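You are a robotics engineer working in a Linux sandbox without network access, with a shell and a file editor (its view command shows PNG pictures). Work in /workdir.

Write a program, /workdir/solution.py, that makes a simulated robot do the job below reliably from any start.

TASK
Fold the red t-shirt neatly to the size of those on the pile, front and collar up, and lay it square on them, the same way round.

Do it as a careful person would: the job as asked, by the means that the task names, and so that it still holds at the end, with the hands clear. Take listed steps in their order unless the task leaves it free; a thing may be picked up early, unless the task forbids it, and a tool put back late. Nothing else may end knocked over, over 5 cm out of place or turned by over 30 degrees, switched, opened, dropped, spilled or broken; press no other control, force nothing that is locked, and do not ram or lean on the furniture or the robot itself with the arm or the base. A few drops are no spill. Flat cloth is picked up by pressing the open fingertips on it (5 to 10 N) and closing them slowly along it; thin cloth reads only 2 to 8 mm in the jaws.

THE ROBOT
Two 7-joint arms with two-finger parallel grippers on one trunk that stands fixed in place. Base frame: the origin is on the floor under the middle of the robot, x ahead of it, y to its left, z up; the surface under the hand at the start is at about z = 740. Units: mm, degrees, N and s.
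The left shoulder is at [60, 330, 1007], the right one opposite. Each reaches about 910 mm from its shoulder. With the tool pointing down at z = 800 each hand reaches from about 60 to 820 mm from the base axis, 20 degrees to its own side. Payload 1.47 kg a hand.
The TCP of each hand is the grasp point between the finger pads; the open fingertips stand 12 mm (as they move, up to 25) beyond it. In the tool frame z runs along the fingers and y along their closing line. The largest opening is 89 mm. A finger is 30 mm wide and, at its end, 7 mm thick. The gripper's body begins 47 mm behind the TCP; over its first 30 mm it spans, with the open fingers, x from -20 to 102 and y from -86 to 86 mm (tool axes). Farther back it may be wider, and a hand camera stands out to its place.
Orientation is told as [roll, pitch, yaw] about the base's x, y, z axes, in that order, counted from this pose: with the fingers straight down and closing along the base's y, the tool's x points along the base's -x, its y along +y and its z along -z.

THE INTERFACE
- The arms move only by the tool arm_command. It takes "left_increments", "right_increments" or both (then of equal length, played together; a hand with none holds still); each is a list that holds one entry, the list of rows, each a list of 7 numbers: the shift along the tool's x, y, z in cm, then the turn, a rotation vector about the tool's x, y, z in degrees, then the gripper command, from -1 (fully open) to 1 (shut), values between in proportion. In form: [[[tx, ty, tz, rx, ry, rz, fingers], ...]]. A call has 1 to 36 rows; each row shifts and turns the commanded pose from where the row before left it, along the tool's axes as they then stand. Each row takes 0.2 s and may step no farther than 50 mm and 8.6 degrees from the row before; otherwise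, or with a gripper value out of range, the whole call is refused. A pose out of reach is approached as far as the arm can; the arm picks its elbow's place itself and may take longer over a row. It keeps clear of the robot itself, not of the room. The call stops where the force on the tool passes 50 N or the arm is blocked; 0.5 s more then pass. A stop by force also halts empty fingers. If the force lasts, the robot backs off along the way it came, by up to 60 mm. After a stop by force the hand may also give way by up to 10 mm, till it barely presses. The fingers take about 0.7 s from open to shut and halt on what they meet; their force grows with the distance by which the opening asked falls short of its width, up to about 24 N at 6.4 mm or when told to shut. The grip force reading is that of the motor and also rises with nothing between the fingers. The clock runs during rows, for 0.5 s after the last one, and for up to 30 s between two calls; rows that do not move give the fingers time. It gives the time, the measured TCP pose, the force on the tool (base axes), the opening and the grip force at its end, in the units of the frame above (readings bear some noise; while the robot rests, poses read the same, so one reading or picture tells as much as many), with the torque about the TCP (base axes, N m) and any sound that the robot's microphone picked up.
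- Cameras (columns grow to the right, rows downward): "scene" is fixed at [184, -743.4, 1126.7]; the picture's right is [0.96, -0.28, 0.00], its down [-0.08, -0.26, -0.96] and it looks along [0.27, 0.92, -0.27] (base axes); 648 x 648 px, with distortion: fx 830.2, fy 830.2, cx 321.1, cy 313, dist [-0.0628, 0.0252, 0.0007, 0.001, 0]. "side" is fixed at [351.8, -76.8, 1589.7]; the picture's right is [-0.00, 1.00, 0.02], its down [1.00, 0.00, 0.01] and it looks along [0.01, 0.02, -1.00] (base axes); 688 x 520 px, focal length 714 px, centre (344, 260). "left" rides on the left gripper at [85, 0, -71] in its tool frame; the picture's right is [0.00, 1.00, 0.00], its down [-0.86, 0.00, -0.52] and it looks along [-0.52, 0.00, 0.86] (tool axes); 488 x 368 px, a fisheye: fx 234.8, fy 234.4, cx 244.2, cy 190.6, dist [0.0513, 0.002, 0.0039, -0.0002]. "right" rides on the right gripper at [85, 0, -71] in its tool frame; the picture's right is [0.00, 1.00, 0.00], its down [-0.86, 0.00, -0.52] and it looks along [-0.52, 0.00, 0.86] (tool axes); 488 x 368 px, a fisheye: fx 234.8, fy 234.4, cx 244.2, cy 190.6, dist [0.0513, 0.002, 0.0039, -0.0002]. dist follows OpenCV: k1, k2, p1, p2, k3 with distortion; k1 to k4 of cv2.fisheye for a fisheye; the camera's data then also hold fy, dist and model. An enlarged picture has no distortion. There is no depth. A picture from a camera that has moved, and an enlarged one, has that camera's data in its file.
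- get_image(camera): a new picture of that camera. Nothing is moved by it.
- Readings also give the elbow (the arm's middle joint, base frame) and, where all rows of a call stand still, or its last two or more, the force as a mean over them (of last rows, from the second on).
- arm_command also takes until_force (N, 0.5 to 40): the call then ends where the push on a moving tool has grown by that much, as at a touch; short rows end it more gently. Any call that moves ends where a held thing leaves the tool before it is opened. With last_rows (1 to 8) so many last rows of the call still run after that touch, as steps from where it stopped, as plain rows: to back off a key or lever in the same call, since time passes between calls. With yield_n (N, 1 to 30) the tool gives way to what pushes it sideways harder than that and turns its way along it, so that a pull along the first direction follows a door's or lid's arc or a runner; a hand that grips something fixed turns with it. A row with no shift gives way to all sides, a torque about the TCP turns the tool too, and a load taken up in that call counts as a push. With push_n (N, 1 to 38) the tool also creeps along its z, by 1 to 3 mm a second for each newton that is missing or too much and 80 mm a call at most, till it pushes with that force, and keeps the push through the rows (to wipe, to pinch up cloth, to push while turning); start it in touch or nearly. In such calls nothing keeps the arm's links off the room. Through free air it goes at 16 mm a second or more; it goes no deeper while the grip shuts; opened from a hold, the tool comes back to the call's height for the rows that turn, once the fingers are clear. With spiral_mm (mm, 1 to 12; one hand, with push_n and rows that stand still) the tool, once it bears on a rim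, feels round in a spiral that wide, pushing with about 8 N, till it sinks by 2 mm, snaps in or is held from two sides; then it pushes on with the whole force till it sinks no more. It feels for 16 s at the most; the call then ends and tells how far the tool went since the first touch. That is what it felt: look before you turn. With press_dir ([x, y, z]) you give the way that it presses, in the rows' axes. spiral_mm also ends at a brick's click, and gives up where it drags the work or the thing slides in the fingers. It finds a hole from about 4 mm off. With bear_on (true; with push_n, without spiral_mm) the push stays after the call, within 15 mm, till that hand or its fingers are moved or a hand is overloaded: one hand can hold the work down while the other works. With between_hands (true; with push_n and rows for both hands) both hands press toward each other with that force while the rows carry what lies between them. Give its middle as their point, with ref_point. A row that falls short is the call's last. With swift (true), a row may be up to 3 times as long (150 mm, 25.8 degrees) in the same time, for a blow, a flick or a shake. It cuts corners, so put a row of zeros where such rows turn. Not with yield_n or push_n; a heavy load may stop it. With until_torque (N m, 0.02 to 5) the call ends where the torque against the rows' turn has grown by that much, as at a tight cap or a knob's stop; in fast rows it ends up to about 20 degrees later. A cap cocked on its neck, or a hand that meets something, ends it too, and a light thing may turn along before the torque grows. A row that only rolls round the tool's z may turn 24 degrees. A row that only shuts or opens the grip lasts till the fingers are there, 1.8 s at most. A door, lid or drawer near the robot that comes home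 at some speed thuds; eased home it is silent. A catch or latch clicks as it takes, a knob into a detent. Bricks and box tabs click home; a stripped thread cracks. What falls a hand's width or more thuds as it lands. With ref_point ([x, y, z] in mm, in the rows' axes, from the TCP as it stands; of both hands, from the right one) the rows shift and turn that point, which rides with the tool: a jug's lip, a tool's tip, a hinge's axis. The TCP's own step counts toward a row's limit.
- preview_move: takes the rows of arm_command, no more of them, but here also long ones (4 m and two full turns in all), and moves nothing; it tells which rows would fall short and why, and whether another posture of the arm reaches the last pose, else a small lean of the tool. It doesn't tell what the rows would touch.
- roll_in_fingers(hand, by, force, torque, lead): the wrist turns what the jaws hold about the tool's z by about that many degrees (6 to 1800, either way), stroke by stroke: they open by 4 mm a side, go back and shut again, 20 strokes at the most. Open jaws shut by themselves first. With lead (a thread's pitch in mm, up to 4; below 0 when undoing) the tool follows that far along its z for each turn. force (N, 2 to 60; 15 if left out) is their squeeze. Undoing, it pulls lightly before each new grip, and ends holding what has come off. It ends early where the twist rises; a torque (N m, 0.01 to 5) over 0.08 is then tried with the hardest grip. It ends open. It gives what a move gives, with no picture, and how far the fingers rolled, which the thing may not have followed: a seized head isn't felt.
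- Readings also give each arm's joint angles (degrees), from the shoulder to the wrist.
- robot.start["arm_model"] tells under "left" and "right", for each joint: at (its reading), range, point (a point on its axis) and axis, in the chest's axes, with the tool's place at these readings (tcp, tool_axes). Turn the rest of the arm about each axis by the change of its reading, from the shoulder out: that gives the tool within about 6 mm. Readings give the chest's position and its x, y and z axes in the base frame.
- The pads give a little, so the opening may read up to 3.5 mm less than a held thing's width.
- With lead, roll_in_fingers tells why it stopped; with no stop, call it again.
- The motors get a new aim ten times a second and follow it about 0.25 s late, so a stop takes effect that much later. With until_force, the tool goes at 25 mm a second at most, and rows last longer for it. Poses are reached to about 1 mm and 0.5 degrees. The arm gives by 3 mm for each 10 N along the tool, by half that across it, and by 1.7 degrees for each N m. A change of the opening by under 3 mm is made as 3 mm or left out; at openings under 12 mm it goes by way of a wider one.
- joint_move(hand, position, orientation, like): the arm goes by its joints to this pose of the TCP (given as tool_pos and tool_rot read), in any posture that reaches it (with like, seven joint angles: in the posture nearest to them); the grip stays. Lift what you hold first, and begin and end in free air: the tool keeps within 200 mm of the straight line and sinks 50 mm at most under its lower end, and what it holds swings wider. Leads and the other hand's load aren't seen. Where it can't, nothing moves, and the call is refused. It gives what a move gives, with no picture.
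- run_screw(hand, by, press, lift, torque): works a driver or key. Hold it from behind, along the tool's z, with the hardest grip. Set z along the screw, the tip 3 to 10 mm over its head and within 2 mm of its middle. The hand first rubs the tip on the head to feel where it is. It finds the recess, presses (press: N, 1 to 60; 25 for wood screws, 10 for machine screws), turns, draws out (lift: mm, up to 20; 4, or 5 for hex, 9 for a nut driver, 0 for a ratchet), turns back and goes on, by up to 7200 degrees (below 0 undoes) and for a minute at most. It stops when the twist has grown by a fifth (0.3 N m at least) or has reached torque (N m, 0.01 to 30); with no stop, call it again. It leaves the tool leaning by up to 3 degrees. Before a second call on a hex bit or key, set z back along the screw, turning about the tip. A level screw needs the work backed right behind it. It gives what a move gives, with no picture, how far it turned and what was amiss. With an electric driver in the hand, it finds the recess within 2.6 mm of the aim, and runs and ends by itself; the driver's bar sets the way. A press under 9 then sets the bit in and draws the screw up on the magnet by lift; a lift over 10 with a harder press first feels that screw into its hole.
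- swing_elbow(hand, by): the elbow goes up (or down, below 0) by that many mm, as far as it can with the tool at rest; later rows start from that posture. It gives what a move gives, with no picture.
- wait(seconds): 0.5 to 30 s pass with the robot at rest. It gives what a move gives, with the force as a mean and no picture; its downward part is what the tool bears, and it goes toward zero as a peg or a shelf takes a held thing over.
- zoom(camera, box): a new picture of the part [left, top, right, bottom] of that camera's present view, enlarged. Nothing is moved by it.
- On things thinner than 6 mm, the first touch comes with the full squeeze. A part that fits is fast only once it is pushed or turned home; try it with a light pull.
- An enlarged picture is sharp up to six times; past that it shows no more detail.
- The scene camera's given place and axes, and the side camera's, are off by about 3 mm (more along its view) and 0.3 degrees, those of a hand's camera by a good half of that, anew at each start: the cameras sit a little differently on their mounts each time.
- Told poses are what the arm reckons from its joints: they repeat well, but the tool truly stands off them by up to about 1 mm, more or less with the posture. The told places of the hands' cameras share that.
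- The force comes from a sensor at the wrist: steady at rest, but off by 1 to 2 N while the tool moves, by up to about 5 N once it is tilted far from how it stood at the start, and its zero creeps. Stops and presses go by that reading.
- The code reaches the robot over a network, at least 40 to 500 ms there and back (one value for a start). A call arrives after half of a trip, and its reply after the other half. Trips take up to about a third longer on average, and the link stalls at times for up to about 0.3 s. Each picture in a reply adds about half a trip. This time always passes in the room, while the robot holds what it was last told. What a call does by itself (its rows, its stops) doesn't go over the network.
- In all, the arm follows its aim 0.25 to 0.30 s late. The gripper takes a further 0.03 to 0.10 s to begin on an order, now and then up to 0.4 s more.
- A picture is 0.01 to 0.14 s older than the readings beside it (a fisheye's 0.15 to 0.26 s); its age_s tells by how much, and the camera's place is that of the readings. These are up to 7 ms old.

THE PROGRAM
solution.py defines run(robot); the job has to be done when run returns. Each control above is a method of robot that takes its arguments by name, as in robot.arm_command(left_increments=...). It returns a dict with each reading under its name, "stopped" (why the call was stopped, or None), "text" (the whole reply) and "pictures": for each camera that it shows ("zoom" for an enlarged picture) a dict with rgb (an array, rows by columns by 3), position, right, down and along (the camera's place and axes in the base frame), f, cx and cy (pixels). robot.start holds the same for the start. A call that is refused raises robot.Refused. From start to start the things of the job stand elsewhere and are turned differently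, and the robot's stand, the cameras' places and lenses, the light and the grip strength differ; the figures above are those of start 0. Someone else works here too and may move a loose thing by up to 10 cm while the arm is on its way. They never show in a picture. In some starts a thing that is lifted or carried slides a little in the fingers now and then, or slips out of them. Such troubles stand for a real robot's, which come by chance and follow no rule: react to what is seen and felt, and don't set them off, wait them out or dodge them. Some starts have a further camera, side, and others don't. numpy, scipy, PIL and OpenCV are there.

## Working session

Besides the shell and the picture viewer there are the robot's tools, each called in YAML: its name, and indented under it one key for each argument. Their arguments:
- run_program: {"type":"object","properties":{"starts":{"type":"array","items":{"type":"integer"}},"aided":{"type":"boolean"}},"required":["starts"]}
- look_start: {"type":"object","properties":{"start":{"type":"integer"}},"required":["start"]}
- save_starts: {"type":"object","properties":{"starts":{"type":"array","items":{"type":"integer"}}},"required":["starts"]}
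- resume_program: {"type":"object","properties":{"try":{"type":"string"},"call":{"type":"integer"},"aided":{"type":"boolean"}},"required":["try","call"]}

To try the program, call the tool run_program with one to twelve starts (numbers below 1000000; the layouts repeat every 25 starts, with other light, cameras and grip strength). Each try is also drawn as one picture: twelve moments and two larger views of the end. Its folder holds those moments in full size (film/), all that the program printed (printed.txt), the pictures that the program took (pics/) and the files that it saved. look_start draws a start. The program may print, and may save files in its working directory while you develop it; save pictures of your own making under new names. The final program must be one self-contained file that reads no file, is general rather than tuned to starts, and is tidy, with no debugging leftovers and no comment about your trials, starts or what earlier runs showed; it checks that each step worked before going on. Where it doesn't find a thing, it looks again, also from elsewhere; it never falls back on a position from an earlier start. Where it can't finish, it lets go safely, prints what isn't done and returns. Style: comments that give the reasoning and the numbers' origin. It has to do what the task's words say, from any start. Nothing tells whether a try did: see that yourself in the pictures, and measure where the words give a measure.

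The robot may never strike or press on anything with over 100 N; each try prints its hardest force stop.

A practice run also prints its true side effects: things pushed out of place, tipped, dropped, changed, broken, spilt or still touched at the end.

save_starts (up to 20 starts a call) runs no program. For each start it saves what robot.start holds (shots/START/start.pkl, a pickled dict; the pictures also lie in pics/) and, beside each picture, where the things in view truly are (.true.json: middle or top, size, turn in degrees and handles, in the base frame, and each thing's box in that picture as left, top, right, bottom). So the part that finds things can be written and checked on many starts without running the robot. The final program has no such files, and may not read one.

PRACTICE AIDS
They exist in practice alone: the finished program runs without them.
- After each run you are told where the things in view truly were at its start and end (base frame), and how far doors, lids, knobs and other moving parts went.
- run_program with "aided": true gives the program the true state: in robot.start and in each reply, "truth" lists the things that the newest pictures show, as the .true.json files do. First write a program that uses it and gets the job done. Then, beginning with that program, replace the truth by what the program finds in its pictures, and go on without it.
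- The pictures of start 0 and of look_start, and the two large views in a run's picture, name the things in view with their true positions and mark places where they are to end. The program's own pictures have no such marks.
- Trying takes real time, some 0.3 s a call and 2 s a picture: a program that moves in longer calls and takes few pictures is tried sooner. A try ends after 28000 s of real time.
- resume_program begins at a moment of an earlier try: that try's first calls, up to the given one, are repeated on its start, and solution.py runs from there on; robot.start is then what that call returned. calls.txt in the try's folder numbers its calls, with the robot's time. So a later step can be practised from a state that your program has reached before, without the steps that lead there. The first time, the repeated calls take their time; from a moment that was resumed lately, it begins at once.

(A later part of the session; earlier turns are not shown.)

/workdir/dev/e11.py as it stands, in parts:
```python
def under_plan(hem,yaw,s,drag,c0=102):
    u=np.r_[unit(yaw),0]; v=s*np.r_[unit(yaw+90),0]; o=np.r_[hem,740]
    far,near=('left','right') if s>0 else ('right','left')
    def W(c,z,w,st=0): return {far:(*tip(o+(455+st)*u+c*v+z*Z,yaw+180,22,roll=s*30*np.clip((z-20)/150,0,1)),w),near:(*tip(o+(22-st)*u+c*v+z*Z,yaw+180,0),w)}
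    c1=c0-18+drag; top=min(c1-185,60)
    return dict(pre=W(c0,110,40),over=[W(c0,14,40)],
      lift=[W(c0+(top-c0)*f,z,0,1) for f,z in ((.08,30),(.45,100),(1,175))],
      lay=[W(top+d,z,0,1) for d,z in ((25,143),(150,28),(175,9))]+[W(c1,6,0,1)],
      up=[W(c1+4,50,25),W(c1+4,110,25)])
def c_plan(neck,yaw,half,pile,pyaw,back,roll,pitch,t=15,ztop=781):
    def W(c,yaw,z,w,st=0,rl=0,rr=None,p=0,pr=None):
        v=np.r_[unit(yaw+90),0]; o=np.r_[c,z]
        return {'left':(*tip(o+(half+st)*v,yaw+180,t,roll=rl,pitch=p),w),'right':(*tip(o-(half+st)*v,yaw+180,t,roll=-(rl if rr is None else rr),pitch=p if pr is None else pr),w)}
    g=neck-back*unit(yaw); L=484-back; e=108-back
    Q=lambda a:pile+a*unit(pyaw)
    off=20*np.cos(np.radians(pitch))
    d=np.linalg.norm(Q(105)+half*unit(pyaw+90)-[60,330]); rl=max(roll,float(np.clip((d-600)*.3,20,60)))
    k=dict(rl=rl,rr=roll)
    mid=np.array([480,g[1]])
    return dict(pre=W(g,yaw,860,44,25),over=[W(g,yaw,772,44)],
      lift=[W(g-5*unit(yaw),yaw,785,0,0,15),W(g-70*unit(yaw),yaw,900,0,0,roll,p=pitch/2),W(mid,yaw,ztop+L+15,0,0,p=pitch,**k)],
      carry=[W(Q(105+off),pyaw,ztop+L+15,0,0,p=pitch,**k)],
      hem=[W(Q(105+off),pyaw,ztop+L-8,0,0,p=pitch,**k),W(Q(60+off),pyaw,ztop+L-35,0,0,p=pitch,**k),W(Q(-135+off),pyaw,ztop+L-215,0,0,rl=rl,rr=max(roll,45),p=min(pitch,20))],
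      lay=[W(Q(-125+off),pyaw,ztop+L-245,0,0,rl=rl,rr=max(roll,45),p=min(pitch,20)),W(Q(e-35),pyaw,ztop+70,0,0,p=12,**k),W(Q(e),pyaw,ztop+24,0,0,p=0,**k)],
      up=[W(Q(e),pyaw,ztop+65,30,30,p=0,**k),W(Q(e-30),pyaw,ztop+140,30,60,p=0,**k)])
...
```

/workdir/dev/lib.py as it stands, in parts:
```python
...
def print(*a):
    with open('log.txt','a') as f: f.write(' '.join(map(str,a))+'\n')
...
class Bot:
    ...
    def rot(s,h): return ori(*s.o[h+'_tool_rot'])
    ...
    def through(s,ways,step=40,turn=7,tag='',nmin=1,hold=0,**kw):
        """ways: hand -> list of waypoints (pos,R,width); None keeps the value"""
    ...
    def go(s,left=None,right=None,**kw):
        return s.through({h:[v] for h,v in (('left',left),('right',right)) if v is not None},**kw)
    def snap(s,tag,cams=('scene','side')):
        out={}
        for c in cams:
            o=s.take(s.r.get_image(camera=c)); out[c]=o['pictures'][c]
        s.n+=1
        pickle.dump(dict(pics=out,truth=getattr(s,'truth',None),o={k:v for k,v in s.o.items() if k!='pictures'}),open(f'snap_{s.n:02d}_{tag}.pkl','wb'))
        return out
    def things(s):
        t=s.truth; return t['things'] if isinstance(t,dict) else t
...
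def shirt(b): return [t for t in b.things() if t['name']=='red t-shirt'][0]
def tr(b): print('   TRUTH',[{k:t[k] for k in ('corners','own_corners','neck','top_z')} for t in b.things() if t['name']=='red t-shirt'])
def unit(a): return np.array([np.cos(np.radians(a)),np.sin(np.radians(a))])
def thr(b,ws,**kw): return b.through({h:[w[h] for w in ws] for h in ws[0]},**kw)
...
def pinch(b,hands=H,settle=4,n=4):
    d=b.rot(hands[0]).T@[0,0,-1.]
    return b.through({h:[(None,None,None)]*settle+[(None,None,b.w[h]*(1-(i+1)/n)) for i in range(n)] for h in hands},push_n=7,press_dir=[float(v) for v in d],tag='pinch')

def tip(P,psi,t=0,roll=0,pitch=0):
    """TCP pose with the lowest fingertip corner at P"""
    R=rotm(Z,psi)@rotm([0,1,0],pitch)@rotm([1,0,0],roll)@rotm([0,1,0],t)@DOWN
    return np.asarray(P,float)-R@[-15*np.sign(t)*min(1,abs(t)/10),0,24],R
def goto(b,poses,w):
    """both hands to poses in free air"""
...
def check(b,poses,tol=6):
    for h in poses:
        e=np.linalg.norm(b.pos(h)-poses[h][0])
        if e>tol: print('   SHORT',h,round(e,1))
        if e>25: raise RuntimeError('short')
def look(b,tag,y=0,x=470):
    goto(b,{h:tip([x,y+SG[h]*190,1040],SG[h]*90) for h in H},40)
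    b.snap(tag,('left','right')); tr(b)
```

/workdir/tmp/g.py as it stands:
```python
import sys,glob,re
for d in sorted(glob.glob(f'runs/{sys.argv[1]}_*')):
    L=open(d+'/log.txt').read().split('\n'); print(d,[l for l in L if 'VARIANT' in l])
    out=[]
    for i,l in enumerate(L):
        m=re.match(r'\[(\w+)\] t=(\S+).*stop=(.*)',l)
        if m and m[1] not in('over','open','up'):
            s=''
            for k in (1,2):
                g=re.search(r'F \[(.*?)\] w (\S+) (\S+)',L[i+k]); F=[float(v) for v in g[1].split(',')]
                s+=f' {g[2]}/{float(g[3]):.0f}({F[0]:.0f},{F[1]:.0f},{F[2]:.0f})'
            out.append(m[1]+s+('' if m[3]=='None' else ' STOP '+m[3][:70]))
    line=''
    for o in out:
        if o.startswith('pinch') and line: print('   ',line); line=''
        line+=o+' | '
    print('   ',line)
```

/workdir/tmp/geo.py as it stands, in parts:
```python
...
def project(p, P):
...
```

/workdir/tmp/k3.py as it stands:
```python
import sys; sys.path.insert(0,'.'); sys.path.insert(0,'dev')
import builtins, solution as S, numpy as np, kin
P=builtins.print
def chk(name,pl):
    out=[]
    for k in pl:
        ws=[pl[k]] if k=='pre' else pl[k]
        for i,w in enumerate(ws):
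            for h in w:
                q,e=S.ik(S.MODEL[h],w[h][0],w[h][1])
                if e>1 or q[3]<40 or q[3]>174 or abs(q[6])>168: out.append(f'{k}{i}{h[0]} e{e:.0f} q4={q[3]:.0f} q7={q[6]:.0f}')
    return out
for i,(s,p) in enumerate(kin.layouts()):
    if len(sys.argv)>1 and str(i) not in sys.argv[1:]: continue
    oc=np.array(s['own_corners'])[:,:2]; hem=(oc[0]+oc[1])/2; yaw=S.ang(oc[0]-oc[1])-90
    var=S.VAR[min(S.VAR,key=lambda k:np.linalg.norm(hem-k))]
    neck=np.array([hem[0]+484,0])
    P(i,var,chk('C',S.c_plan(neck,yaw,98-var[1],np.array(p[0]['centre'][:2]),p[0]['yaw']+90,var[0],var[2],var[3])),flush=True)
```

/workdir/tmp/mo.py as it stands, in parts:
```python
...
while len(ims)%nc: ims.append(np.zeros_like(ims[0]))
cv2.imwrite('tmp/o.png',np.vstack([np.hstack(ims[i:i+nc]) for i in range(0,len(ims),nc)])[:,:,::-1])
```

View /workdir/tmp/s.png

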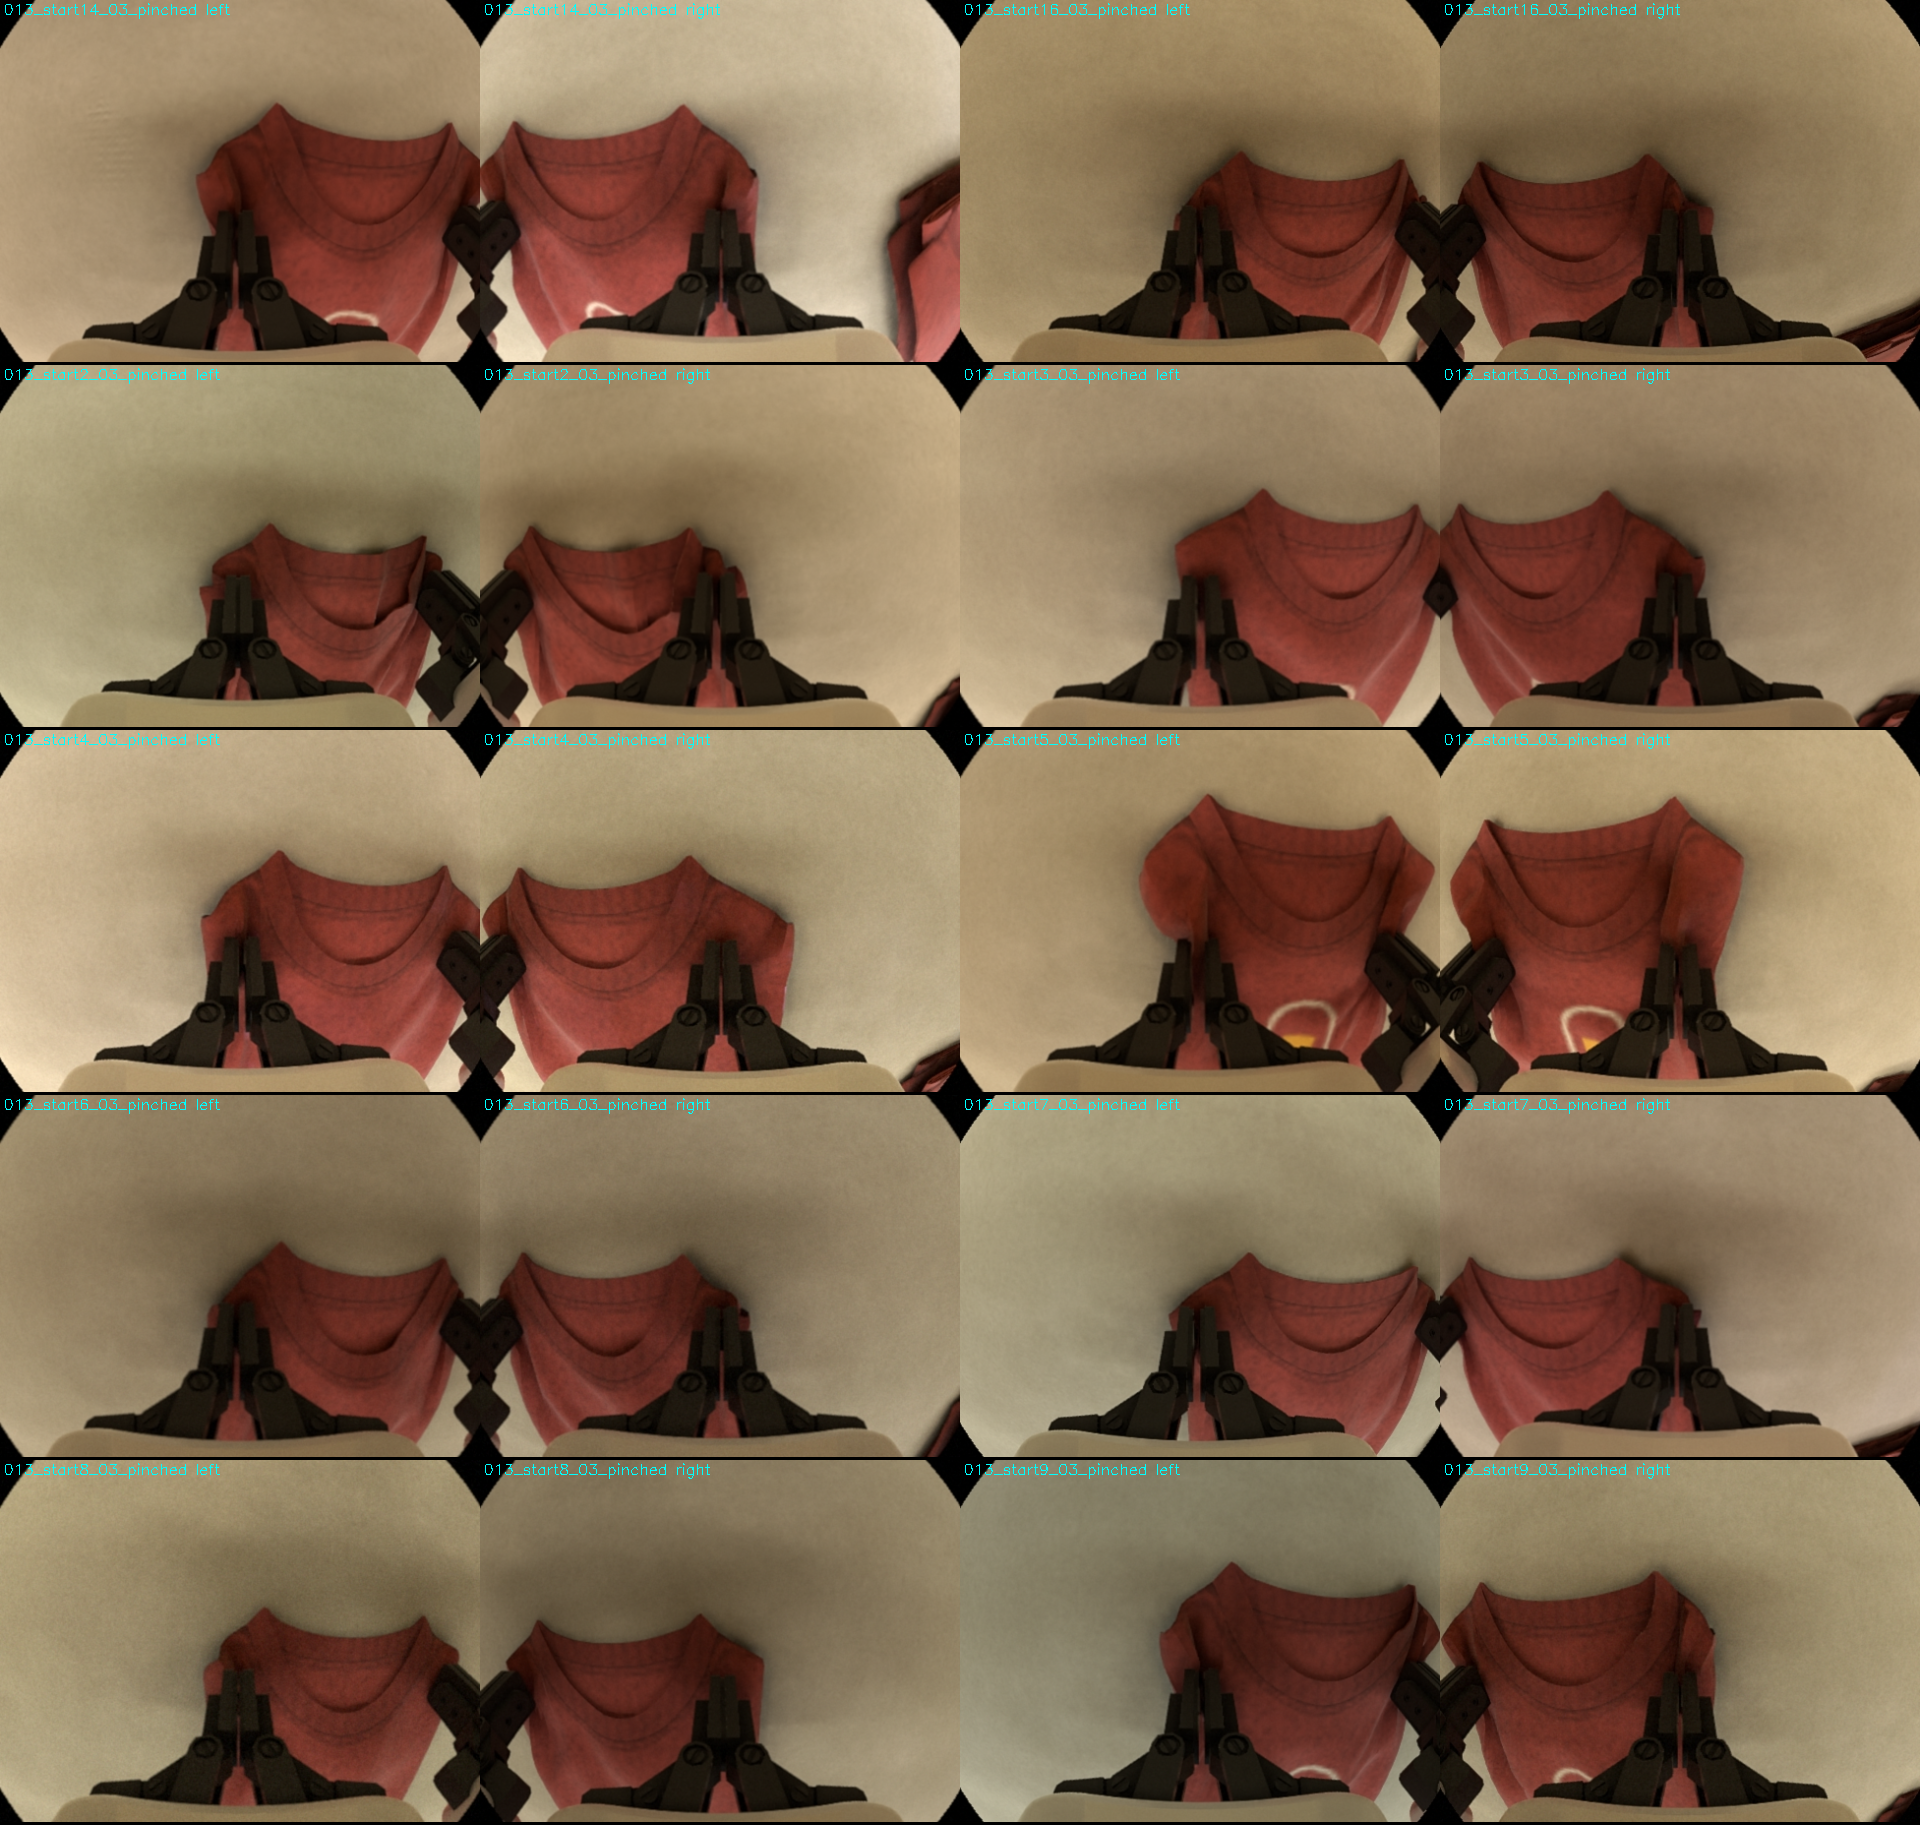

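```bash
cd /workdir; python - <<'E'
s=open('dev/e11.py').read()
a=s.index('def c_plan'); 
s=s[:a]+'''def c_plan(neck,yaw,half,pile,pyaw,V,ztop=781):
    back,roll,pitch,pend,wo=V['back'],V['roll'],V['pitch'],V['pend'],V['open']
    def W(c,yaw,z,w,st=0,rl=0,rr=None,p=0):
        v=np.r_[unit(yaw+90),0]; o=np.r_[c,z]; rr=rl if rr is None else rr
        f=lambda r:half+st-V['give']*np.sin(np.radians(r))
        return {'left':(*tip(o+f(rl)*v,yaw+180,0,roll=rl,pitch=p),w),'right':(*tip(o-f(rr)*v,yaw+180,0,roll=-rr,pitch=p),w)}
    g=neck-back*unit(yaw); L=484-back; e=108-back
    Q=lambda a:pile+a*unit(pyaw)
    off=20*np.cos(np.radians(pitch))
    d=np.linalg.norm(Q(105)+half*unit(pyaw+90)-[60,330]); rl=max(roll,float(np.clip((d-600)*.25,20,60)))
    d=np.linalg.norm(Q(e)+half*unit(pyaw+90)-[60,330]); re=max(V['rend'],float(np.clip((d-660)*.3,10,60)))
    k=dict(rl=rl,rr=roll); ke=dict(rl=re,rr=V['rend'])
    mid=np.array([480,g[1]]); ov=V['over']
    return dict(pre=W(g,yaw,850,wo,15),over=[W(g,yaw,790,wo),W(g,yaw,757,wo)],
      lift=[W(g-5*unit(yaw),yaw,785,0,0,15,p=10),W(g-70*unit(yaw),yaw,900,0,0,roll,p=pitch*.7),W(mid,yaw,ztop+L+25,0,0,p=pitch,**k)],
      carry=[W(Q(105+off),pyaw,ztop+L+25,0,0,p=pitch,**k)],
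      hem=[W(Q(105+off),pyaw,ztop+L-8,0,0,p=pitch,**k),W(Q(60+off),pyaw,ztop+L-35,0,0,p=pitch,**k),W(Q(-130+off),pyaw,ztop+L-205,0,0,rl=rl,rr=max(roll,40),p=min(pitch,30))],
      lay=[W(Q(-115+off),pyaw,ztop+L-232,0,0,rl=rl,rr=max(roll,40),p=min(pitch,30)),W(Q(e-25),pyaw,ztop+105,0,0,p=max(pend,40),**k),W(Q(e+ov),pyaw,ztop+65,0,0,p=max(pend,40),**k)],
      down=[W(Q(e),pyaw,ztop+26,0,0,p=pend,**ke)],
      up=[W(Q(e-10),pyaw,ztop+70,26,15,p=pend,**ke),W(Q(e-30),pyaw,ztop+140,26,40,p=pend,**ke)])
def pinch2(b,n=4):
    d=[float(v) for v in b.rot('left').T@[0,0,-1.]]
    for i in range(3):
        o=b.through({h:[(None,None,None)]*4 for h in H},push_n=7,press_dir=d,tag='touch')
        if min(o[h+'_ft_force'][2] for h in H)>4: break
    return b.through({h:[(None,None,b.w[h]*(1-(i+1)/n)) for i in range(n)] for h in H},push_n=7,press_dir=d,tag='pinch')
def do(b,pl,wo=25):
    goto(b,{h:pl['pre'][h][:2] for h in pl['pre']},40)
    thr(b,pl['over'],hold=2,tag='over'); check(b,pl['over'][-1])
    pinch2(b) if pl.get('snap') else pinch(b,H,settle=4)
    if pl.get('snap'): b.snap('pinched',('left','right'))
    for k in ('lift','carry','hem','lay','down'):
        if k not in pl: continue
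        thr(b,pl[k],step=25,hold=3 if k=='carry' else 1,tag=k); check(b,pl[k][-1],10)
        if pl.get('snap') and k!='lift': b.snap(k,('scene','right')); tr(b)
    b.go(left=(None,None,wo),right=(None,None,wo),nmin=2,hold=1,tag='open')
    thr(b,pl['up'],tag='up')
def ang(v): return np.degrees(np.arctan2(v[1],v[0]))
D=dict(back=80,inset=22,roll=35,pitch=50,pend=30,rend=25,open=44,give=4,over=5,c0=102)
VAR={(204,36):{},(271,32):dict(back=60),(210,149):dict(back=100),(206,44):dict(inset=12),(240,32):dict(inset=34),(238,206):dict(open=30,inset=16),
     (226,136):dict(pend=55,pitch=60),(262,88):dict(pend=5,over=20),(230,80):dict(roll=15,rend=5),(274,84):dict(roll=55,rend=50),(249,102):dict(c0=108,open=60,inset=28),(244,35):dict(back=60,pend=10,roll=50,rend=10,c0=98)}
def variant(hem): return {**D,**VAR[min(VAR,key=lambda k:np.linalg.norm(hem-k))]}
def run(robot):
    b=Bot(robot)
    oc=np.array(shirt(b)['own_corners'])[:,:2]; hem=(oc[0]+oc[1])/2; v=oc[0]-oc[1]; yaw=ang(v)-90
    pl=max([t for t in b.things() if t['name']!='red t-shirt'],key=lambda t:t['centre'][2]); pile=np.array(pl['centre'][:2]); pyaw=pl['yaw']+90
    V=variant(hem); print('VARIANT',{k:v for k,v in V.items() if D[k]!=v}); print('PILE',pile[0],pile[1],pyaw)
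    y=(hem+240*unit(yaw))[1]; s=-1 if y>0 else 1
    do(b,under_plan(hem,yaw,s,max(abs(y),25),V['c0']))
    look(b,'a')
    oc=np.array(shirt(b)['own_corners'])[:,:2]; corner=oc[1 if s>0 else 0]; neck=np.array(shirt(b)['neck'][:2])
    yaw=ang(neck-corner)-s*ang([484,182.5]); hem=corner+s*182.5*unit(yaw+90)
    do(b,under_plan(hem,yaw,-s,8,V['c0']))
    look(b,'b')
    cs=np.array(shirt(b)['corners'])[:,:2]; cs=cs[np.argsort(cs[:,0])]; neck=np.array(shirt(b)['neck'][:2]); hem=cs[:2].mean(0); yaw=ang(neck-hem)
    pl=c_plan(neck,yaw,V['c0']-4-V['inset'],pile,pyaw,V); pl['snap']=1
    do(b,pl,26)
    goto(b,{'left':tip([450,250,1040],90),'right':tip([pile[0],pile[1]+45,1060],-90)},40)
    b.snap('d',('right','scene')); tr(b)
'''
open('dev/e12.py','w').write(s.replace('W(c0,14,40)','W(c0,11,40)'))
k=open('tmp/k3.py').read()
k=k[:k.index('    var=')]+'''    V=S.variant(hem); neck=np.array([hem[0]+484,0])
    P(i,chk('C',S.c_plan(neck,yaw,V['c0']-4-V['inset'],np.array(p[0]['centre'][:2]),p[0]['yaw']+90,V)),flush=True)
'''
open('tmp/k3.py','w').write(k)
E
cat dev/lib.py dev/e12.py > solution.py; python tmp/k3.py 2 8 16 6 9 14 7 3 4 5 23 15
```

```text
2 []
3 []
4 []
5 []
6 []
7 []
8 []
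9 []
14 []
15 []
16 []
23 []
```

run_program:
  starts: [2,3,4,5,6,7,8,9,14,15,16,23]
  aided: true

```text
start 2: the program ran to its end; ended at 132 s after 51 calls; force stops 0; side effects: none; picture: runs/014_start2/film.png
truly, at the start (base frame, mm): red t-shirt middle [464.0, 27.0, 742.0], its own corners (two of the hem, then the upper outer ends) [[210.0, 218.0, 742.0], [199.0, -147.0, 743.0], [582.0, -252.0, 743.0], [600.0, 297.0, 743.0]], the middle of its top edge [688.0, 20.0, 742.0], 100% lying open; folded red t-shirt middle [404.0, -424.0, 771.0], turned -88.0 degrees; folded red t-shirt middle [413.0, -420.0, 750.0], turned -91.0 degrees
truly, at the end (base frame, mm): red t-shirt middle [383.0, -428.0, 792.0], its own corners (two of the hem, then the upper outer ends) [[487.0, -343.0, 792.0], [480.0, -568.0, 743.0], [364.0, -471.0, 786.0], [406.0, -374.0, 786.0]], the middle of its top edge [505.0, -418.0, 783.0], 32% lying open; folded red t-shirt middle [404.0, -424.0, 771.0], turned -88.0 degrees; folded red t-shirt middle [413.0, -420.0, 750.0], turned -91.0 degrees

start 3: the program ran to its end; ended at 114 s after 51 calls; force stops 0; side effects: none; picture: runs/014_start3/film.png
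truly, at the start (base frame, mm): red t-shirt middle [522.0, 91.0, 742.0], its own corners (two of the hem, then the upper outer ends) [[260.0, 271.0, 742.0], [264.0, -94.0, 743.0], [652.0, -182.0, 743.0], [646.0, 367.0, 743.0]], the middle of its top edge [746.0, 93.0, 742.0], 100% lying open; folded red t-shirt middle [432.0, -365.0, 771.0], turned -101.0 degrees; folded red t-shirt middle [441.0, -368.0, 750.0], turned -104.0 degrees
truly, at the end (base frame, mm): red t-shirt middle [419.0, -352.0, 792.0], its own corners (two of the hem, then the upper outer ends) [[540.0, -223.0, 742.0], [505.0, -446.0, 790.0], [431.0, -412.0, 789.0], [454.0, -316.0, 786.0]], the middle of its top edge [537.0, -389.0, 783.0], 32% lying open; folded red t-shirt middle [432.0, -365.0, 771.0], turned -101.0 degrees; folded red t-shirt middle [441.0, -368.0, 750.0], turned -104.0 degrees

start 4: the program ran to its end; ended at 116 s after 51 calls; force stops 0; side effects: none; picture: runs/014_start4/film.png
truly, at the start (base frame, mm): red t-shirt middle [490.0, 82.0, 742.0], its own corners (two of the hem, then the upper outer ends) [[229.0, 263.0, 742.0], [232.0, -102.0, 743.0], [619.0, -191.0, 743.0], [615.0, 358.0, 743.0]], the middle of its top edge [714.0, 84.0, 742.0], 100% lying open; folded red t-shirt middle [440.0, -375.0, 771.0], turned -78.0 degrees; folded red t-shirt middle [451.0, -362.0, 750.0], turned -80.0 degrees
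truly, at the end (base frame, mm): red t-shirt middle [420.0, -381.0, 792.0], its own corners (two of the hem, then the upper outer ends) [[501.0, -275.0, 794.0], [528.0, -510.0, 742.0], [412.0, -427.0, 786.0], [429.0, -321.0, 786.0]], the middle of its top edge [542.0, -352.0, 783.0], 33% lying open; folded red t-shirt middle [440.0, -375.0, 771.0], turned -78.0 degrees; folded red t-shirt middle [451.0, -362.0, 750.0], turned -80.0 degrees

start 5: the program ran to its end; ended at 104 s after 51 calls; force stops 0; side effects: none; picture: runs/014_start5/film.png
truly, at the start (base frame, mm): red t-shirt middle [532.0, 107.0, 742.0], its own corners (two of the hem, then the upper outer ends) [[257.0, 265.0, 742.0], [290.0, -98.0, 743.0], [683.0, -155.0, 743.0], [633.0, 392.0, 743.0]], the middle of its top edge [755.0, 127.0, 742.0], 100% lying open; folded red t-shirt middle [415.0, -363.0, 771.0], turned -94.0 degrees; folded red t-shirt middle [424.0, -364.0, 750.0], turned -97.0 degrees
truly, at the end (base frame, mm): red t-shirt middle [400.0, -360.0, 794.0], its own corners (two of the hem, then the upper outer ends) [[512.0, -257.0, 791.0], [501.0, -463.0, 788.0], [412.0, -411.0, 787.0], [426.0, -305.0, 787.0]], the middle of its top edge [525.0, -376.0, 783.0], 31% lying open; folded red t-shirt middle [415.0, -363.0, 771.0], turned -94.0 degrees; folded red t-shirt middle [424.0, -364.0, 750.0], turned -97.0 degrees

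start 6: the program ran to its end; ended at 133 s after 51 calls; force stops 0; side effects: none; picture: runs/014_start6/film.png
truly, at the start (base frame, mm): red t-shirt middle [465.0, 47.0, 742.0], its own corners (two of the hem, then the upper outer ends) [[203.0, 226.0, 742.0], [208.0, -139.0, 743.0], [596.0, -225.0, 743.0], [588.0, 324.0, 742.0]], the middle of its top edge [689.0, 51.0, 742.0], 100% lying open; folded red t-shirt middle [455.0, -434.0, 771.0], turned -90.0 degrees; folded red t-shirt middle [464.0, -430.0, 750.0], turned -92.0 degrees
truly, at the end (base frame, mm): red t-shirt middle [435.0, -436.0, 790.0], its own corners (two of the hem, then the upper outer ends) [[541.0, -304.0, 748.0], [536.0, -564.0, 742.0], [443.0, -494.0, 787.0], [390.0, -398.0, 786.0]], the middle of its top edge [562.0, -445.0, 783.0], 34% lying open; folded red t-shirt middle [455.0, -434.0, 771.0], turned -90.0 degrees; folded red t-shirt middle [464.0, -430.0, 750.0], turned -92.0 degrees

start 7: the program ran to its end; ended at 107 s after 51 calls; force stops 0; side effects: none; picture: runs/014_start7/film.png
truly, at the start (base frame, mm): red t-shirt middle [484.0, 166.0, 742.0], its own corners (two of the hem, then the upper outer ends) [[205.0, 317.0, 742.0], [247.0, -45.0, 743.0], [642.0, -92.0, 742.0], [578.0, 453.0, 743.0]], the middle of its top edge [706.0, 192.0, 742.0], 100% lying open; folded red t-shirt middle [450.0, -340.0, 771.0], turned -81.0 degrees; folded red t-shirt middle [462.0, -328.0, 750.0], turned -84.0 degrees
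truly, at the end (base frame, mm): red t-shirt middle [436.0, -337.0, 792.0], its own corners (two of the hem, then the upper outer ends) [[500.0, -189.0, 742.0], [545.0, -389.0, 789.0], [485.0, -394.0, 790.0], [439.0, -270.0, 786.0]], the middle of its top edge [561.0, -330.0, 783.0], 33% lying open; folded red t-shirt middle [450.0, -340.0, 771.0], turned -81.0 degrees; folded red t-shirt middle [462.0, -328.0, 750.0], turned -84.0 degrees

start 8: the program crashed; ended at 97 s after 37 calls; force stops 0; side effects: shop tee is still touched; picture: runs/014_start8/film.png
truly, at the start (base frame, mm): red t-shirt middle [529.0, 61.0, 742.0], its own corners (two of the hem, then the upper outer ends) [[251.0, 214.0, 742.0], [291.0, -149.0, 743.0], [685.0, -198.0, 743.0], [625.0, 348.0, 742.0]], the middle of its top edge [752.0, 86.0, 742.0], 100% lying open; folded red t-shirt middle [372.0, -420.0, 771.0], turned -81.0 degrees; folded red t-shirt middle [384.0, -409.0, 750.0], turned -84.0 degrees
truly, at the end (base frame, mm): red t-shirt middle [303.0, -428.0, 895.0], its own corners (two of the hem, then the upper outer ends) [[446.0, -316.0, 803.0], [474.0, -476.0, 797.0], [328.0, -475.0, 893.0], [309.0, -393.0, 900.0]], the middle of its top edge [327.0, -430.0, 1049.0], 26% lying open; folded red t-shirt middle [372.0, -420.0, 771.0], turned -81.0 degrees; folded red t-shirt middle [384.0, -409.0, 750.0], turned -84.0 degrees
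Traceback (most recent call last):
  File "solution.py", line 195, in run
    do(b,pl,26)
    ~~^^^^^^^^^
  File "solution.py", line 172, in do
    thr(b,pl[k],step=25,hold=3 if k=='carry' else 1,tag=k); check(b,pl[k][-1],10)
                                                            ~~~~~^^^^^^^^^^^^^^^^
  File "solution.py", line 126, in check
    if e>25: raise RuntimeError('short')
             ^^^^^^^^^^^^^^^^^^^^^^^^^^^
RuntimeError: short

start 9: the program ran to its end; ended at 118 s after 51 calls; force stops 0; side effects: none; picture: runs/014_start9/film.png
truly, at the start (base frame, mm): red t-shirt middle [498.0, 52.0, 742.0], its own corners (two of the hem, then the upper outer ends) [[225.0, 213.0, 742.0], [254.0, -150.0, 743.0], [646.0, -212.0, 743.0], [603.0, 335.0, 743.0]], the middle of its top edge [721.0, 70.0, 742.0], 100% lying open; folded red t-shirt middle [423.0, -411.0, 771.0], turned -89.0 degrees; folded red t-shirt middle [432.0, -407.0, 750.0], turned -92.0 degrees
truly, at the end (base frame, mm): red t-shirt middle [406.0, -413.0, 796.0], its own corners (two of the hem, then the upper outer ends) [[505.0, -357.0, 791.0], [510.0, -487.0, 788.0], [437.0, -445.0, 786.0], [428.0, -382.0, 789.0]], the middle of its top edge [528.0, -410.0, 783.0], 28% lying open; folded red t-shirt middle [423.0, -411.0, 771.0], turned -89.0 degrees; folded red t-shirt middle [432.0, -407.0, 750.0], turned -92.0 degrees

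start 14: the program ran to its end; ended at 105 s after 51 calls; force stops 0; side effects: none; picture: runs/014_start14/film.png
truly, at the start (base frame, mm): red t-shirt middle [496.0, 172.0, 742.0], its own corners (two of the hem, then the upper outer ends) [[263.0, 387.0, 742.0], [214.0, 26.0, 743.0], [585.0, -117.0, 743.0], [658.0, 427.0, 743.0]], the middle of its top edge [718.0, 142.0, 742.0], 100% lying open; folded red t-shirt middle [544.0, -336.0, 771.0], turned -71.0 degrees; folded red t-shirt middle [553.0, -323.0, 750.0], turned -74.0 degrees
truly, at the end (base frame, mm): red t-shirt middle [521.0, -341.0, 793.0], its own corners (two of the hem, then the upper outer ends) [[543.0, -172.0, 744.0], [667.0, -433.0, 749.0], [516.0, -395.0, 786.0], [457.0, -310.0, 786.0]], the middle of its top edge [631.0, -302.0, 785.0], 32% lying open; folded red t-shirt middle [544.0, -336.0, 771.0], turned -71.0 degrees; folded red t-shirt middle [553.0, -323.0, 750.0], turned -74.0 degrees

start 15: the program crashed; ended at 95 s after 40 calls; force stops 0; side effects: shop tee is still touched; picture: runs/014_start15/film.png
truly, at the start (base frame, mm): red t-shirt middle [504.0, 41.0, 742.0], its own corners (two of the hem, then the upper outer ends) [[240.0, 217.0, 742.0], [249.0, -147.0, 743.0], [638.0, -230.0, 743.0], [624.0, 319.0, 743.0]], the middle of its top edge [728.0, 47.0, 742.0], 100% lying open; folded red t-shirt middle [433.0, -437.0, 771.0], turned -66.0 degrees; folded red t-shirt middle [441.0, -428.0, 750.0], turned -69.0 degrees
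truly, at the end (base frame, mm): red t-shirt middle [360.0, -463.0, 872.0], its own corners (two of the hem, then the upper outer ends) [[466.0, -286.0, 792.0], [552.0, -466.0, 800.0], [381.0, -515.0, 845.0], [352.0, -428.0, 866.0]], the middle of its top edge [379.0, -461.0, 1011.0], 31% lying open; folded red t-shirt middle [433.0, -437.0, 771.0], turned -66.0 degrees; folded red t-shirt middle [441.0, -428.0, 750.0], turned -69.0 degrees
Traceback (most recent call last):
  File "solution.py", line 195, in run
    do(b,pl,26)
    ~~^^^^^^^^^
  File "solution.py", line 172, in do
    thr(b,pl[k],step=25,hold=3 if k=='carry' else 1,tag=k); check(b,pl[k][-1],10)
                                                            ~~~~~^^^^^^^^^^^^^^^^
  File "solution.py", line 126, in check
    if e>25: raise RuntimeError('short')
             ^^^^^^^^^^^^^^^^^^^^^^^^^^^
RuntimeError: short

start 16: the program ran to its end; ended at 132 s after 51 calls; force stops 0; side effects: none; picture: runs/014_start16/film.png
truly, at the start (base frame, mm): red t-shirt middle [470.0, 139.0, 742.0], its own corners (two of the hem, then the upper outer ends) [[217.0, 331.0, 742.0], [204.0, -33.0, 743.0], [586.0, -140.0, 743.0], [607.0, 408.0, 743.0]], the middle of its top edge [694.0, 130.0, 742.0], 100% lying open; folded red t-shirt middle [423.0, -307.0, 771.0], turned -81.0 degrees; folded red t-shirt middle [435.0, -295.0, 750.0], turned -84.0 degrees
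truly, at the end (base frame, mm): red t-shirt middle [401.0, -306.0, 793.0], its own corners (two of the hem, then the upper outer ends) [[475.0, -152.0, 742.0], [516.0, -353.0, 789.0], [382.0, -356.0, 790.0], [410.0, -243.0, 786.0]], the middle of its top edge [519.0, -292.0, 785.0], 31% lying open; folded red t-shirt middle [423.0, -307.0, 771.0], turned -81.0 degrees; folded red t-shirt middle [435.0, -295.0, 750.0], turned -84.0 degrees

start 23: the program ran to its end; ended at 99 s after 51 calls; force stops 0; side effects: none; picture: runs/014_start23/film.png
truly, at the start (base frame, mm): red t-shirt middle [509.0, 93.0, 742.0], its own corners (two of the hem, then the upper outer ends) [[255.0, 284.0, 742.0], [243.0, -81.0, 743.0], [627.0, -186.0, 742.0], [644.0, 363.0, 742.0]], the middle of its top edge [733.0, 86.0, 742.0], 100% lying open; folded red t-shirt middle [479.0, -378.0, 771.0], turned -76.0 degrees; folded red t-shirt middle [489.0, -365.0, 750.0], turned -78.0 degrees
truly, at the end (base frame, mm): red t-shirt middle [458.0, -377.0, 794.0], its own corners (two of the hem, then the upper outer ends) [[522.0, -249.0, 790.0], [570.0, -437.0, 787.0], [530.0, -425.0, 786.0], [480.0, -339.0, 787.0]], the middle of its top edge [579.0, -356.0, 783.0], 31% lying open; folded red t-shirt middle [479.0, -378.0, 771.0], turned -76.0 degrees; folded red t-shirt middle [489.0, -365.0, 750.0], turned -78.0 degrees
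```

```bash
cd /workdir; python tmp/g.py 014 | awk '/^runs/{print; n=0; next} {n++; if(n==3||/STOP/) print}' | cut -c1-330
cat > tmp/fin.py <<'E'
import sys,glob,re; sys.path.insert(0,'tmp')
from geo import *; import pickle
# fin.py RUN : end pictures in the pile's frame, with the pile's box and the +-25 mm boxes
ims=[]; res=float(sys.argv[2]) if len(sys.argv)>2 else .8
for d in sorted(glob.glob(f'runs/{sys.argv[1]}_*'),key=lambda d:int(d.split('start')[1])):
    fs=sorted(glob.glob(d+'/snap_*_d.pkl'))
    if not fs: continue
    s=pickle.load(open(fs[-1],'rb')); log=open(d+'/log.txt').read(); x,y,yaw=map(float,re.search(r'PILE (\S+) (\S+) (\S+)',log).groups())
    u=np.array([np.cos(np.radians(yaw)),np.sin(np.radians(yaw)),0]); v=np.array([-u[1],u[0],0])
    A,C=np.meshgrid(np.arange(185,-185,-res),np.arange(185,-185,-res),indexing='ij'); P=np.array([x,y,803])+A[...,None]*u+C[...,None]*v
    p=s['pics']['right']; U,V,ok=project(p,P); im=cv2.remap(p['rgb'],U.astype('f4'),V.astype('f4'),cv2.INTER_CUBIC)
    im=np.clip(im*(150/np.median(im[200:260,200:260,0])),0,255).astype('u1')
    for m,col in ((0,(0,255,0)),(25,(0,120,255))):
        for sa in (1,-1):
            for sc in (1,-1):
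                q=lambda a,c:(int((185-c)/res),int((185-a)/res)); a,c=sa*(122+m),sc*(107.5+m)
                cv2.line(im,q(a,c),q(a-sa*20,c),col,1); cv2.line(im,q(a,c),q(a,c-sc*20),col,1)
    t=[t for t in (s['truth']['things'] if isinstance(s['truth'],dict) else s['truth']) if t['name']=='red t-shirt'][0]
    cv2.putText(im,d[5:]+f" top {t['top_z']-781:.0f}",(4,14),0,.5,(0,0,0),1); cv2.putText(im,re.search('VARIANT (.*)',log)[1].replace("'",''),(4,im.shape[0]-6),0,.45,(0,0,0),1); ims.append(im)
    cs=(np.array(t['corners'])-[x,y,0]); print(d[5:],'corners',[(int(c@u),int(c@v)) for c in cs],'neck',[int((np.array(t['neck'])-[x,y,0])@k) for k in (u,v)],'top',t['top_z']-781)
while len(ims)%4: ims.append(ims[0]*0)
cv2.imwrite('tmp/o.png',np.vstack([np.hstack(ims[i:i+4]) for i in range(0,len(ims),4)])[:,:,::-1])
E
python tmp/fin.py 014; for s in 8 15; do tail -4 runs/014_start$s/log.txt | cut -c1-250; done
```

```text
runs/014_start14 ["VARIANT {'inset': 16, 'open': 30}"]
    pinch 7.8/4(-1,-3,7) 8.4/3(0,2,7) | lift 4.0/27(-2,-1,0) 4.0/21(0,1,-1) | carry 4.3/26(-2,-2,0) 3.7/20(-0,1,-2) | hem 4.0/26(-1,-2,0) 3.7/19(0,0,-2) | lay 4.0/27(-2,-2,0) 3.7/19(-0,1,-1) | down 4.0/26(-1,-2,1) 3.7/19(0,2,-0) | 
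runs/014_start15 ["VARIANT {'back': 60, 'roll': 50, 'pend': 10, 'rend': 10, 'c0': 98}"]
    pinch 6.5/15(0,-6,8) 6.8/14(0,7,7) | lift 5.1/28(-4,-4,1) 4.8/28(0,4,-0) | carry 5.1/28(-2,-5,1) 4.8/28(-2,5,-0) | hem 5.1/29(-2,-6,0) 4.8/28(-1,6,0) | lay 5.1/28(-2,-6,0) 4.8/28(-2,6,-0) | 
runs/014_start16 ["VARIANT {'back': 100}"]
    pinch 6.9/15(-0,-6,7) 7.5/13(0,6,7) | lift 4.8/27(-1,-3,0) 6.9/11(-1,3,-0) | carry 5.1/28(-1,-3,0) 6.9/10(-0,3,-0) | hem 4.8/28(-1,-4,1) 6.3/10(-0,3,-0) | lay 4.8/28(-1,-4,1) 6.9/10(-1,4,-0) | down 4.8/28(0,-5,2) 6.9/11(-0,4,1) | 
runs/014_start2 ['VARIANT {}']
    pinch 7.3/17(0,-6,7) 6.3/14(0,6,7) | lift 5.9/14(0,-4,0) 5.0/28(1,4,-1) | carry 5.9/14(0,-5,-0) 5.0/28(0,4,-0) | hem 5.9/14(0,-6,0) 5.0/28(0,6,-0) | lay 5.9/14(0,-5,0) 5.0/28(-0,5,-0) | down 5.9/14(1,-6,1) 5.0/28(1,6,1) | 
runs/014_start23 ["VARIANT {'inset': 28, 'open': 60, 'c0': 108}"]
    pinch 7.7/24(-0,-10,6) 6.6/24(1,10,7) | lift 6.6/22(-1,-8,-1) 6.6/23(2,10,-0) | carry 6.6/21(0,-12,-1) 6.6/23(-0,12,-0) | hem 6.3/20(2,-13,-1) 6.6/23(-1,13,0) | lay 6.6/21(2,-14,-1) 6.6/23(-2,14,0) | down 6.3/21(2,-15,0) 6.6/24(-2,15,1) | 
runs/014_start3 ["VARIANT {'pend': 5, 'over': 20}"]
    pinch 6.8/15(1,-7,7) 7.2/11(1,6,7) | lift 5.2/28(-1,-6,-1) 6.0/7(0,2,-0) | carry 5.2/28(-2,-8,-1) 6.0/8(2,4,0) | hem 5.2/27(-1,-8,-0) 6.0/7(1,4,0) | lay 5.2/28(-2,-9,-1) 6.0/7(1,5,0) | down 5.2/28(-1,-8,0) 6.0/8(2,7,1) | 
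runs/014_start4 ["VARIANT {'roll': 15, 'rend': 5}"]
    pinch 7.6/11(-0,-6,7) 6.8/11(-0,6,8) | lift 6.8/9(1,-3,-1) 5.2/23(-0,3,-0) | carry 6.8/10(1,-5,-1) 5.2/23(-1,6,0) | hem 6.8/9(2,-5,-0) 4.8/23(-1,6,-0) | lay 6.8/9(2,-6,-0) 4.8/23(-1,7,0) | down 7.2/10(2,-7,0) 4.8/22(-1,8,1) | 
runs/014_start5 ["VARIANT {'roll': 55, 'rend': 50}"]
    pinch 7.3/15(1,-6,7) 6.8/16(-0,7,7) | lift 6.5/13(0,-5,-0) 5.2/28(-0,3,-1) | carry 6.5/13(-0,-6,-1) 5.2/28(0,4,-0) | hem 6.5/13(-0,-6,-1) 5.2/27(0,5,-0) | lay 6.5/13(-0,-7,-0) 5.2/28(0,5,-0) | down 6.5/13(0,-7,0) 5.2/28(2,6,2) | 
runs/014_start6 ["VARIANT {'inset': 12}"]
    pinch 4.8/28(-1,-6,7) 4.8/28(-1,6,7) | lift 4.4/27(0,-5,-0) 4.4/28(1,5,-0) | carry 4.4/28(-0,-7,-0) 4.4/28(1,7,-0) | hem 4.4/28(-0,-8,-0) 4.4/28(1,7,0) | lay 4.4/28(-0,-8,-0) 4.4/28(1,7,0) | down 4.4/28(-0,-7,0) 4.4/28(1,7,1) | 
runs/014_start7 ["VARIANT {'pitch': 60, 'pend': 55}"]
    pinch 6.6/15(0,-6,9) 7.3/12(-1,6,7) | lift 5.9/13(1,-4,-1) 6.6/11(2,6,1) | carry 5.9/14(1,-5,-1) 6.6/11(2,7,1) | hem 5.9/13(1,-6,-1) 6.6/10(1,8,1) | lay 5.6/23(1,-5,-0) 6.6/11(2,7,2) | down 5.6/23(2,-6,2) 6.6/11(4,8,6) | 
runs/014_start8 ["VARIANT {'back': 60}"]
    pinch 6.7/14(-0,-6,7) 6.4/17(-1,6,7) | lift 6.4/14(4,-2,2) 6.1/15(0,5,0) | carry 6.4/13(4,-5,3) 6.1/16(-0,8,0) | hem 6.4/14(3,-8,1) 6.4/16(1,10,1) | 
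runs/014_start9 ["VARIANT {'inset': 34}"]
    pinch 7.9/9(0,-4,6) 7.6/11(1,3,7) | lift 6.8/7(-2,-1,-3) 6.8/9(1,1,-0) | carry 6.8/6(-2,-0,-2) 6.8/9(1,1,-1) | hem 6.8/7(-2,-1,-2) 6.8/9(0,1,-1) | lay 6.8/7(-2,-1,-2) 6.8/9(0,1,-0) | down 6.8/6(-1,-1,-1) 6.8/10(1,2,1) | 
014_start2 corners [(-120, 102), (-123, -112), (70, -152), (79, 109)] neck [101, 2] top 45.0
014_start3 corners [(-124, -89), (92, -102), (78, 159), (-117, 121)] neck [107, -3] top 47.0
014_start4 corners [(-122, 109), (-129, -111), (57, -154), (97, 95)] neck [104, 1] top 44.0
014_start5 corners [(-122, -102), (86, -120), (82, 126), (-122, 101)] neck [110, -5] top 41.0
014_start6 corners [(-124, 113), (-122, -119), (82, -140), (89, 139)] neck [107, -11] top 43.0
014_start7 corners [(-116, 120), (-121, -101), (96, -107), (73, 153)] neck [111, -7] top 44.0
014_start9 corners [(-127, 100), (-122, -90), (74, -118), (77, 107)] neck [105, 0] top 45.0
014_start14 corners [(-120, 112), (-115, -114), (91, -126), (52, 155)] neck [93, 3] top 47.0
014_start16 corners [(-124, 111), (-128, -101), (93, -99), (75, 153)] neck [97, 0] top 44.0
014_start23 corners [(-122, 115), (-118, -98), (104, -90), (66, 129)] neck [102, -2] top 50.0
[hem] t=97.1 real=1002 stop=None
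     left [261.7, -346.7, 1042.5] [43.3, 33.2, -171.2] F [2.6, -7.9, 1.2] w 6.4 13.5 q [-66.5, -24.5, 135.5, 102.7, -25.4, 12.3, 97.3]
     right [279.3, -523.6, 1032.0] [-40.0, 32.0, -171.5] F [0.6, 10.5, 1.4] w 6.4 15.7 q [-22.8, -18.1, -42.1, 127.8, 26.2, 97.6, -84.4]
   SHORT left 39.4
[lay] t=95.3 real=1022 stop=None
     left [288.4, -405.5, 1009.7] [49.8, 30.3, -156.2] F [-1.6, -6.2, 0.5] w 5.1 28.1 q [-74.6, -40.3, 139.9, 85.2, -28.7, 16.9, 117.2]
     right [357.1, -566.2, 1007.2] [-50.1, 30.1, -156.2] F [-1.6, 5.6, -0.1] w 4.8 28.1 q [-117.2, 50.3, 83.1, 99.3, -0.4, 104.0, -61.1]
   SHORT left 222.3
```

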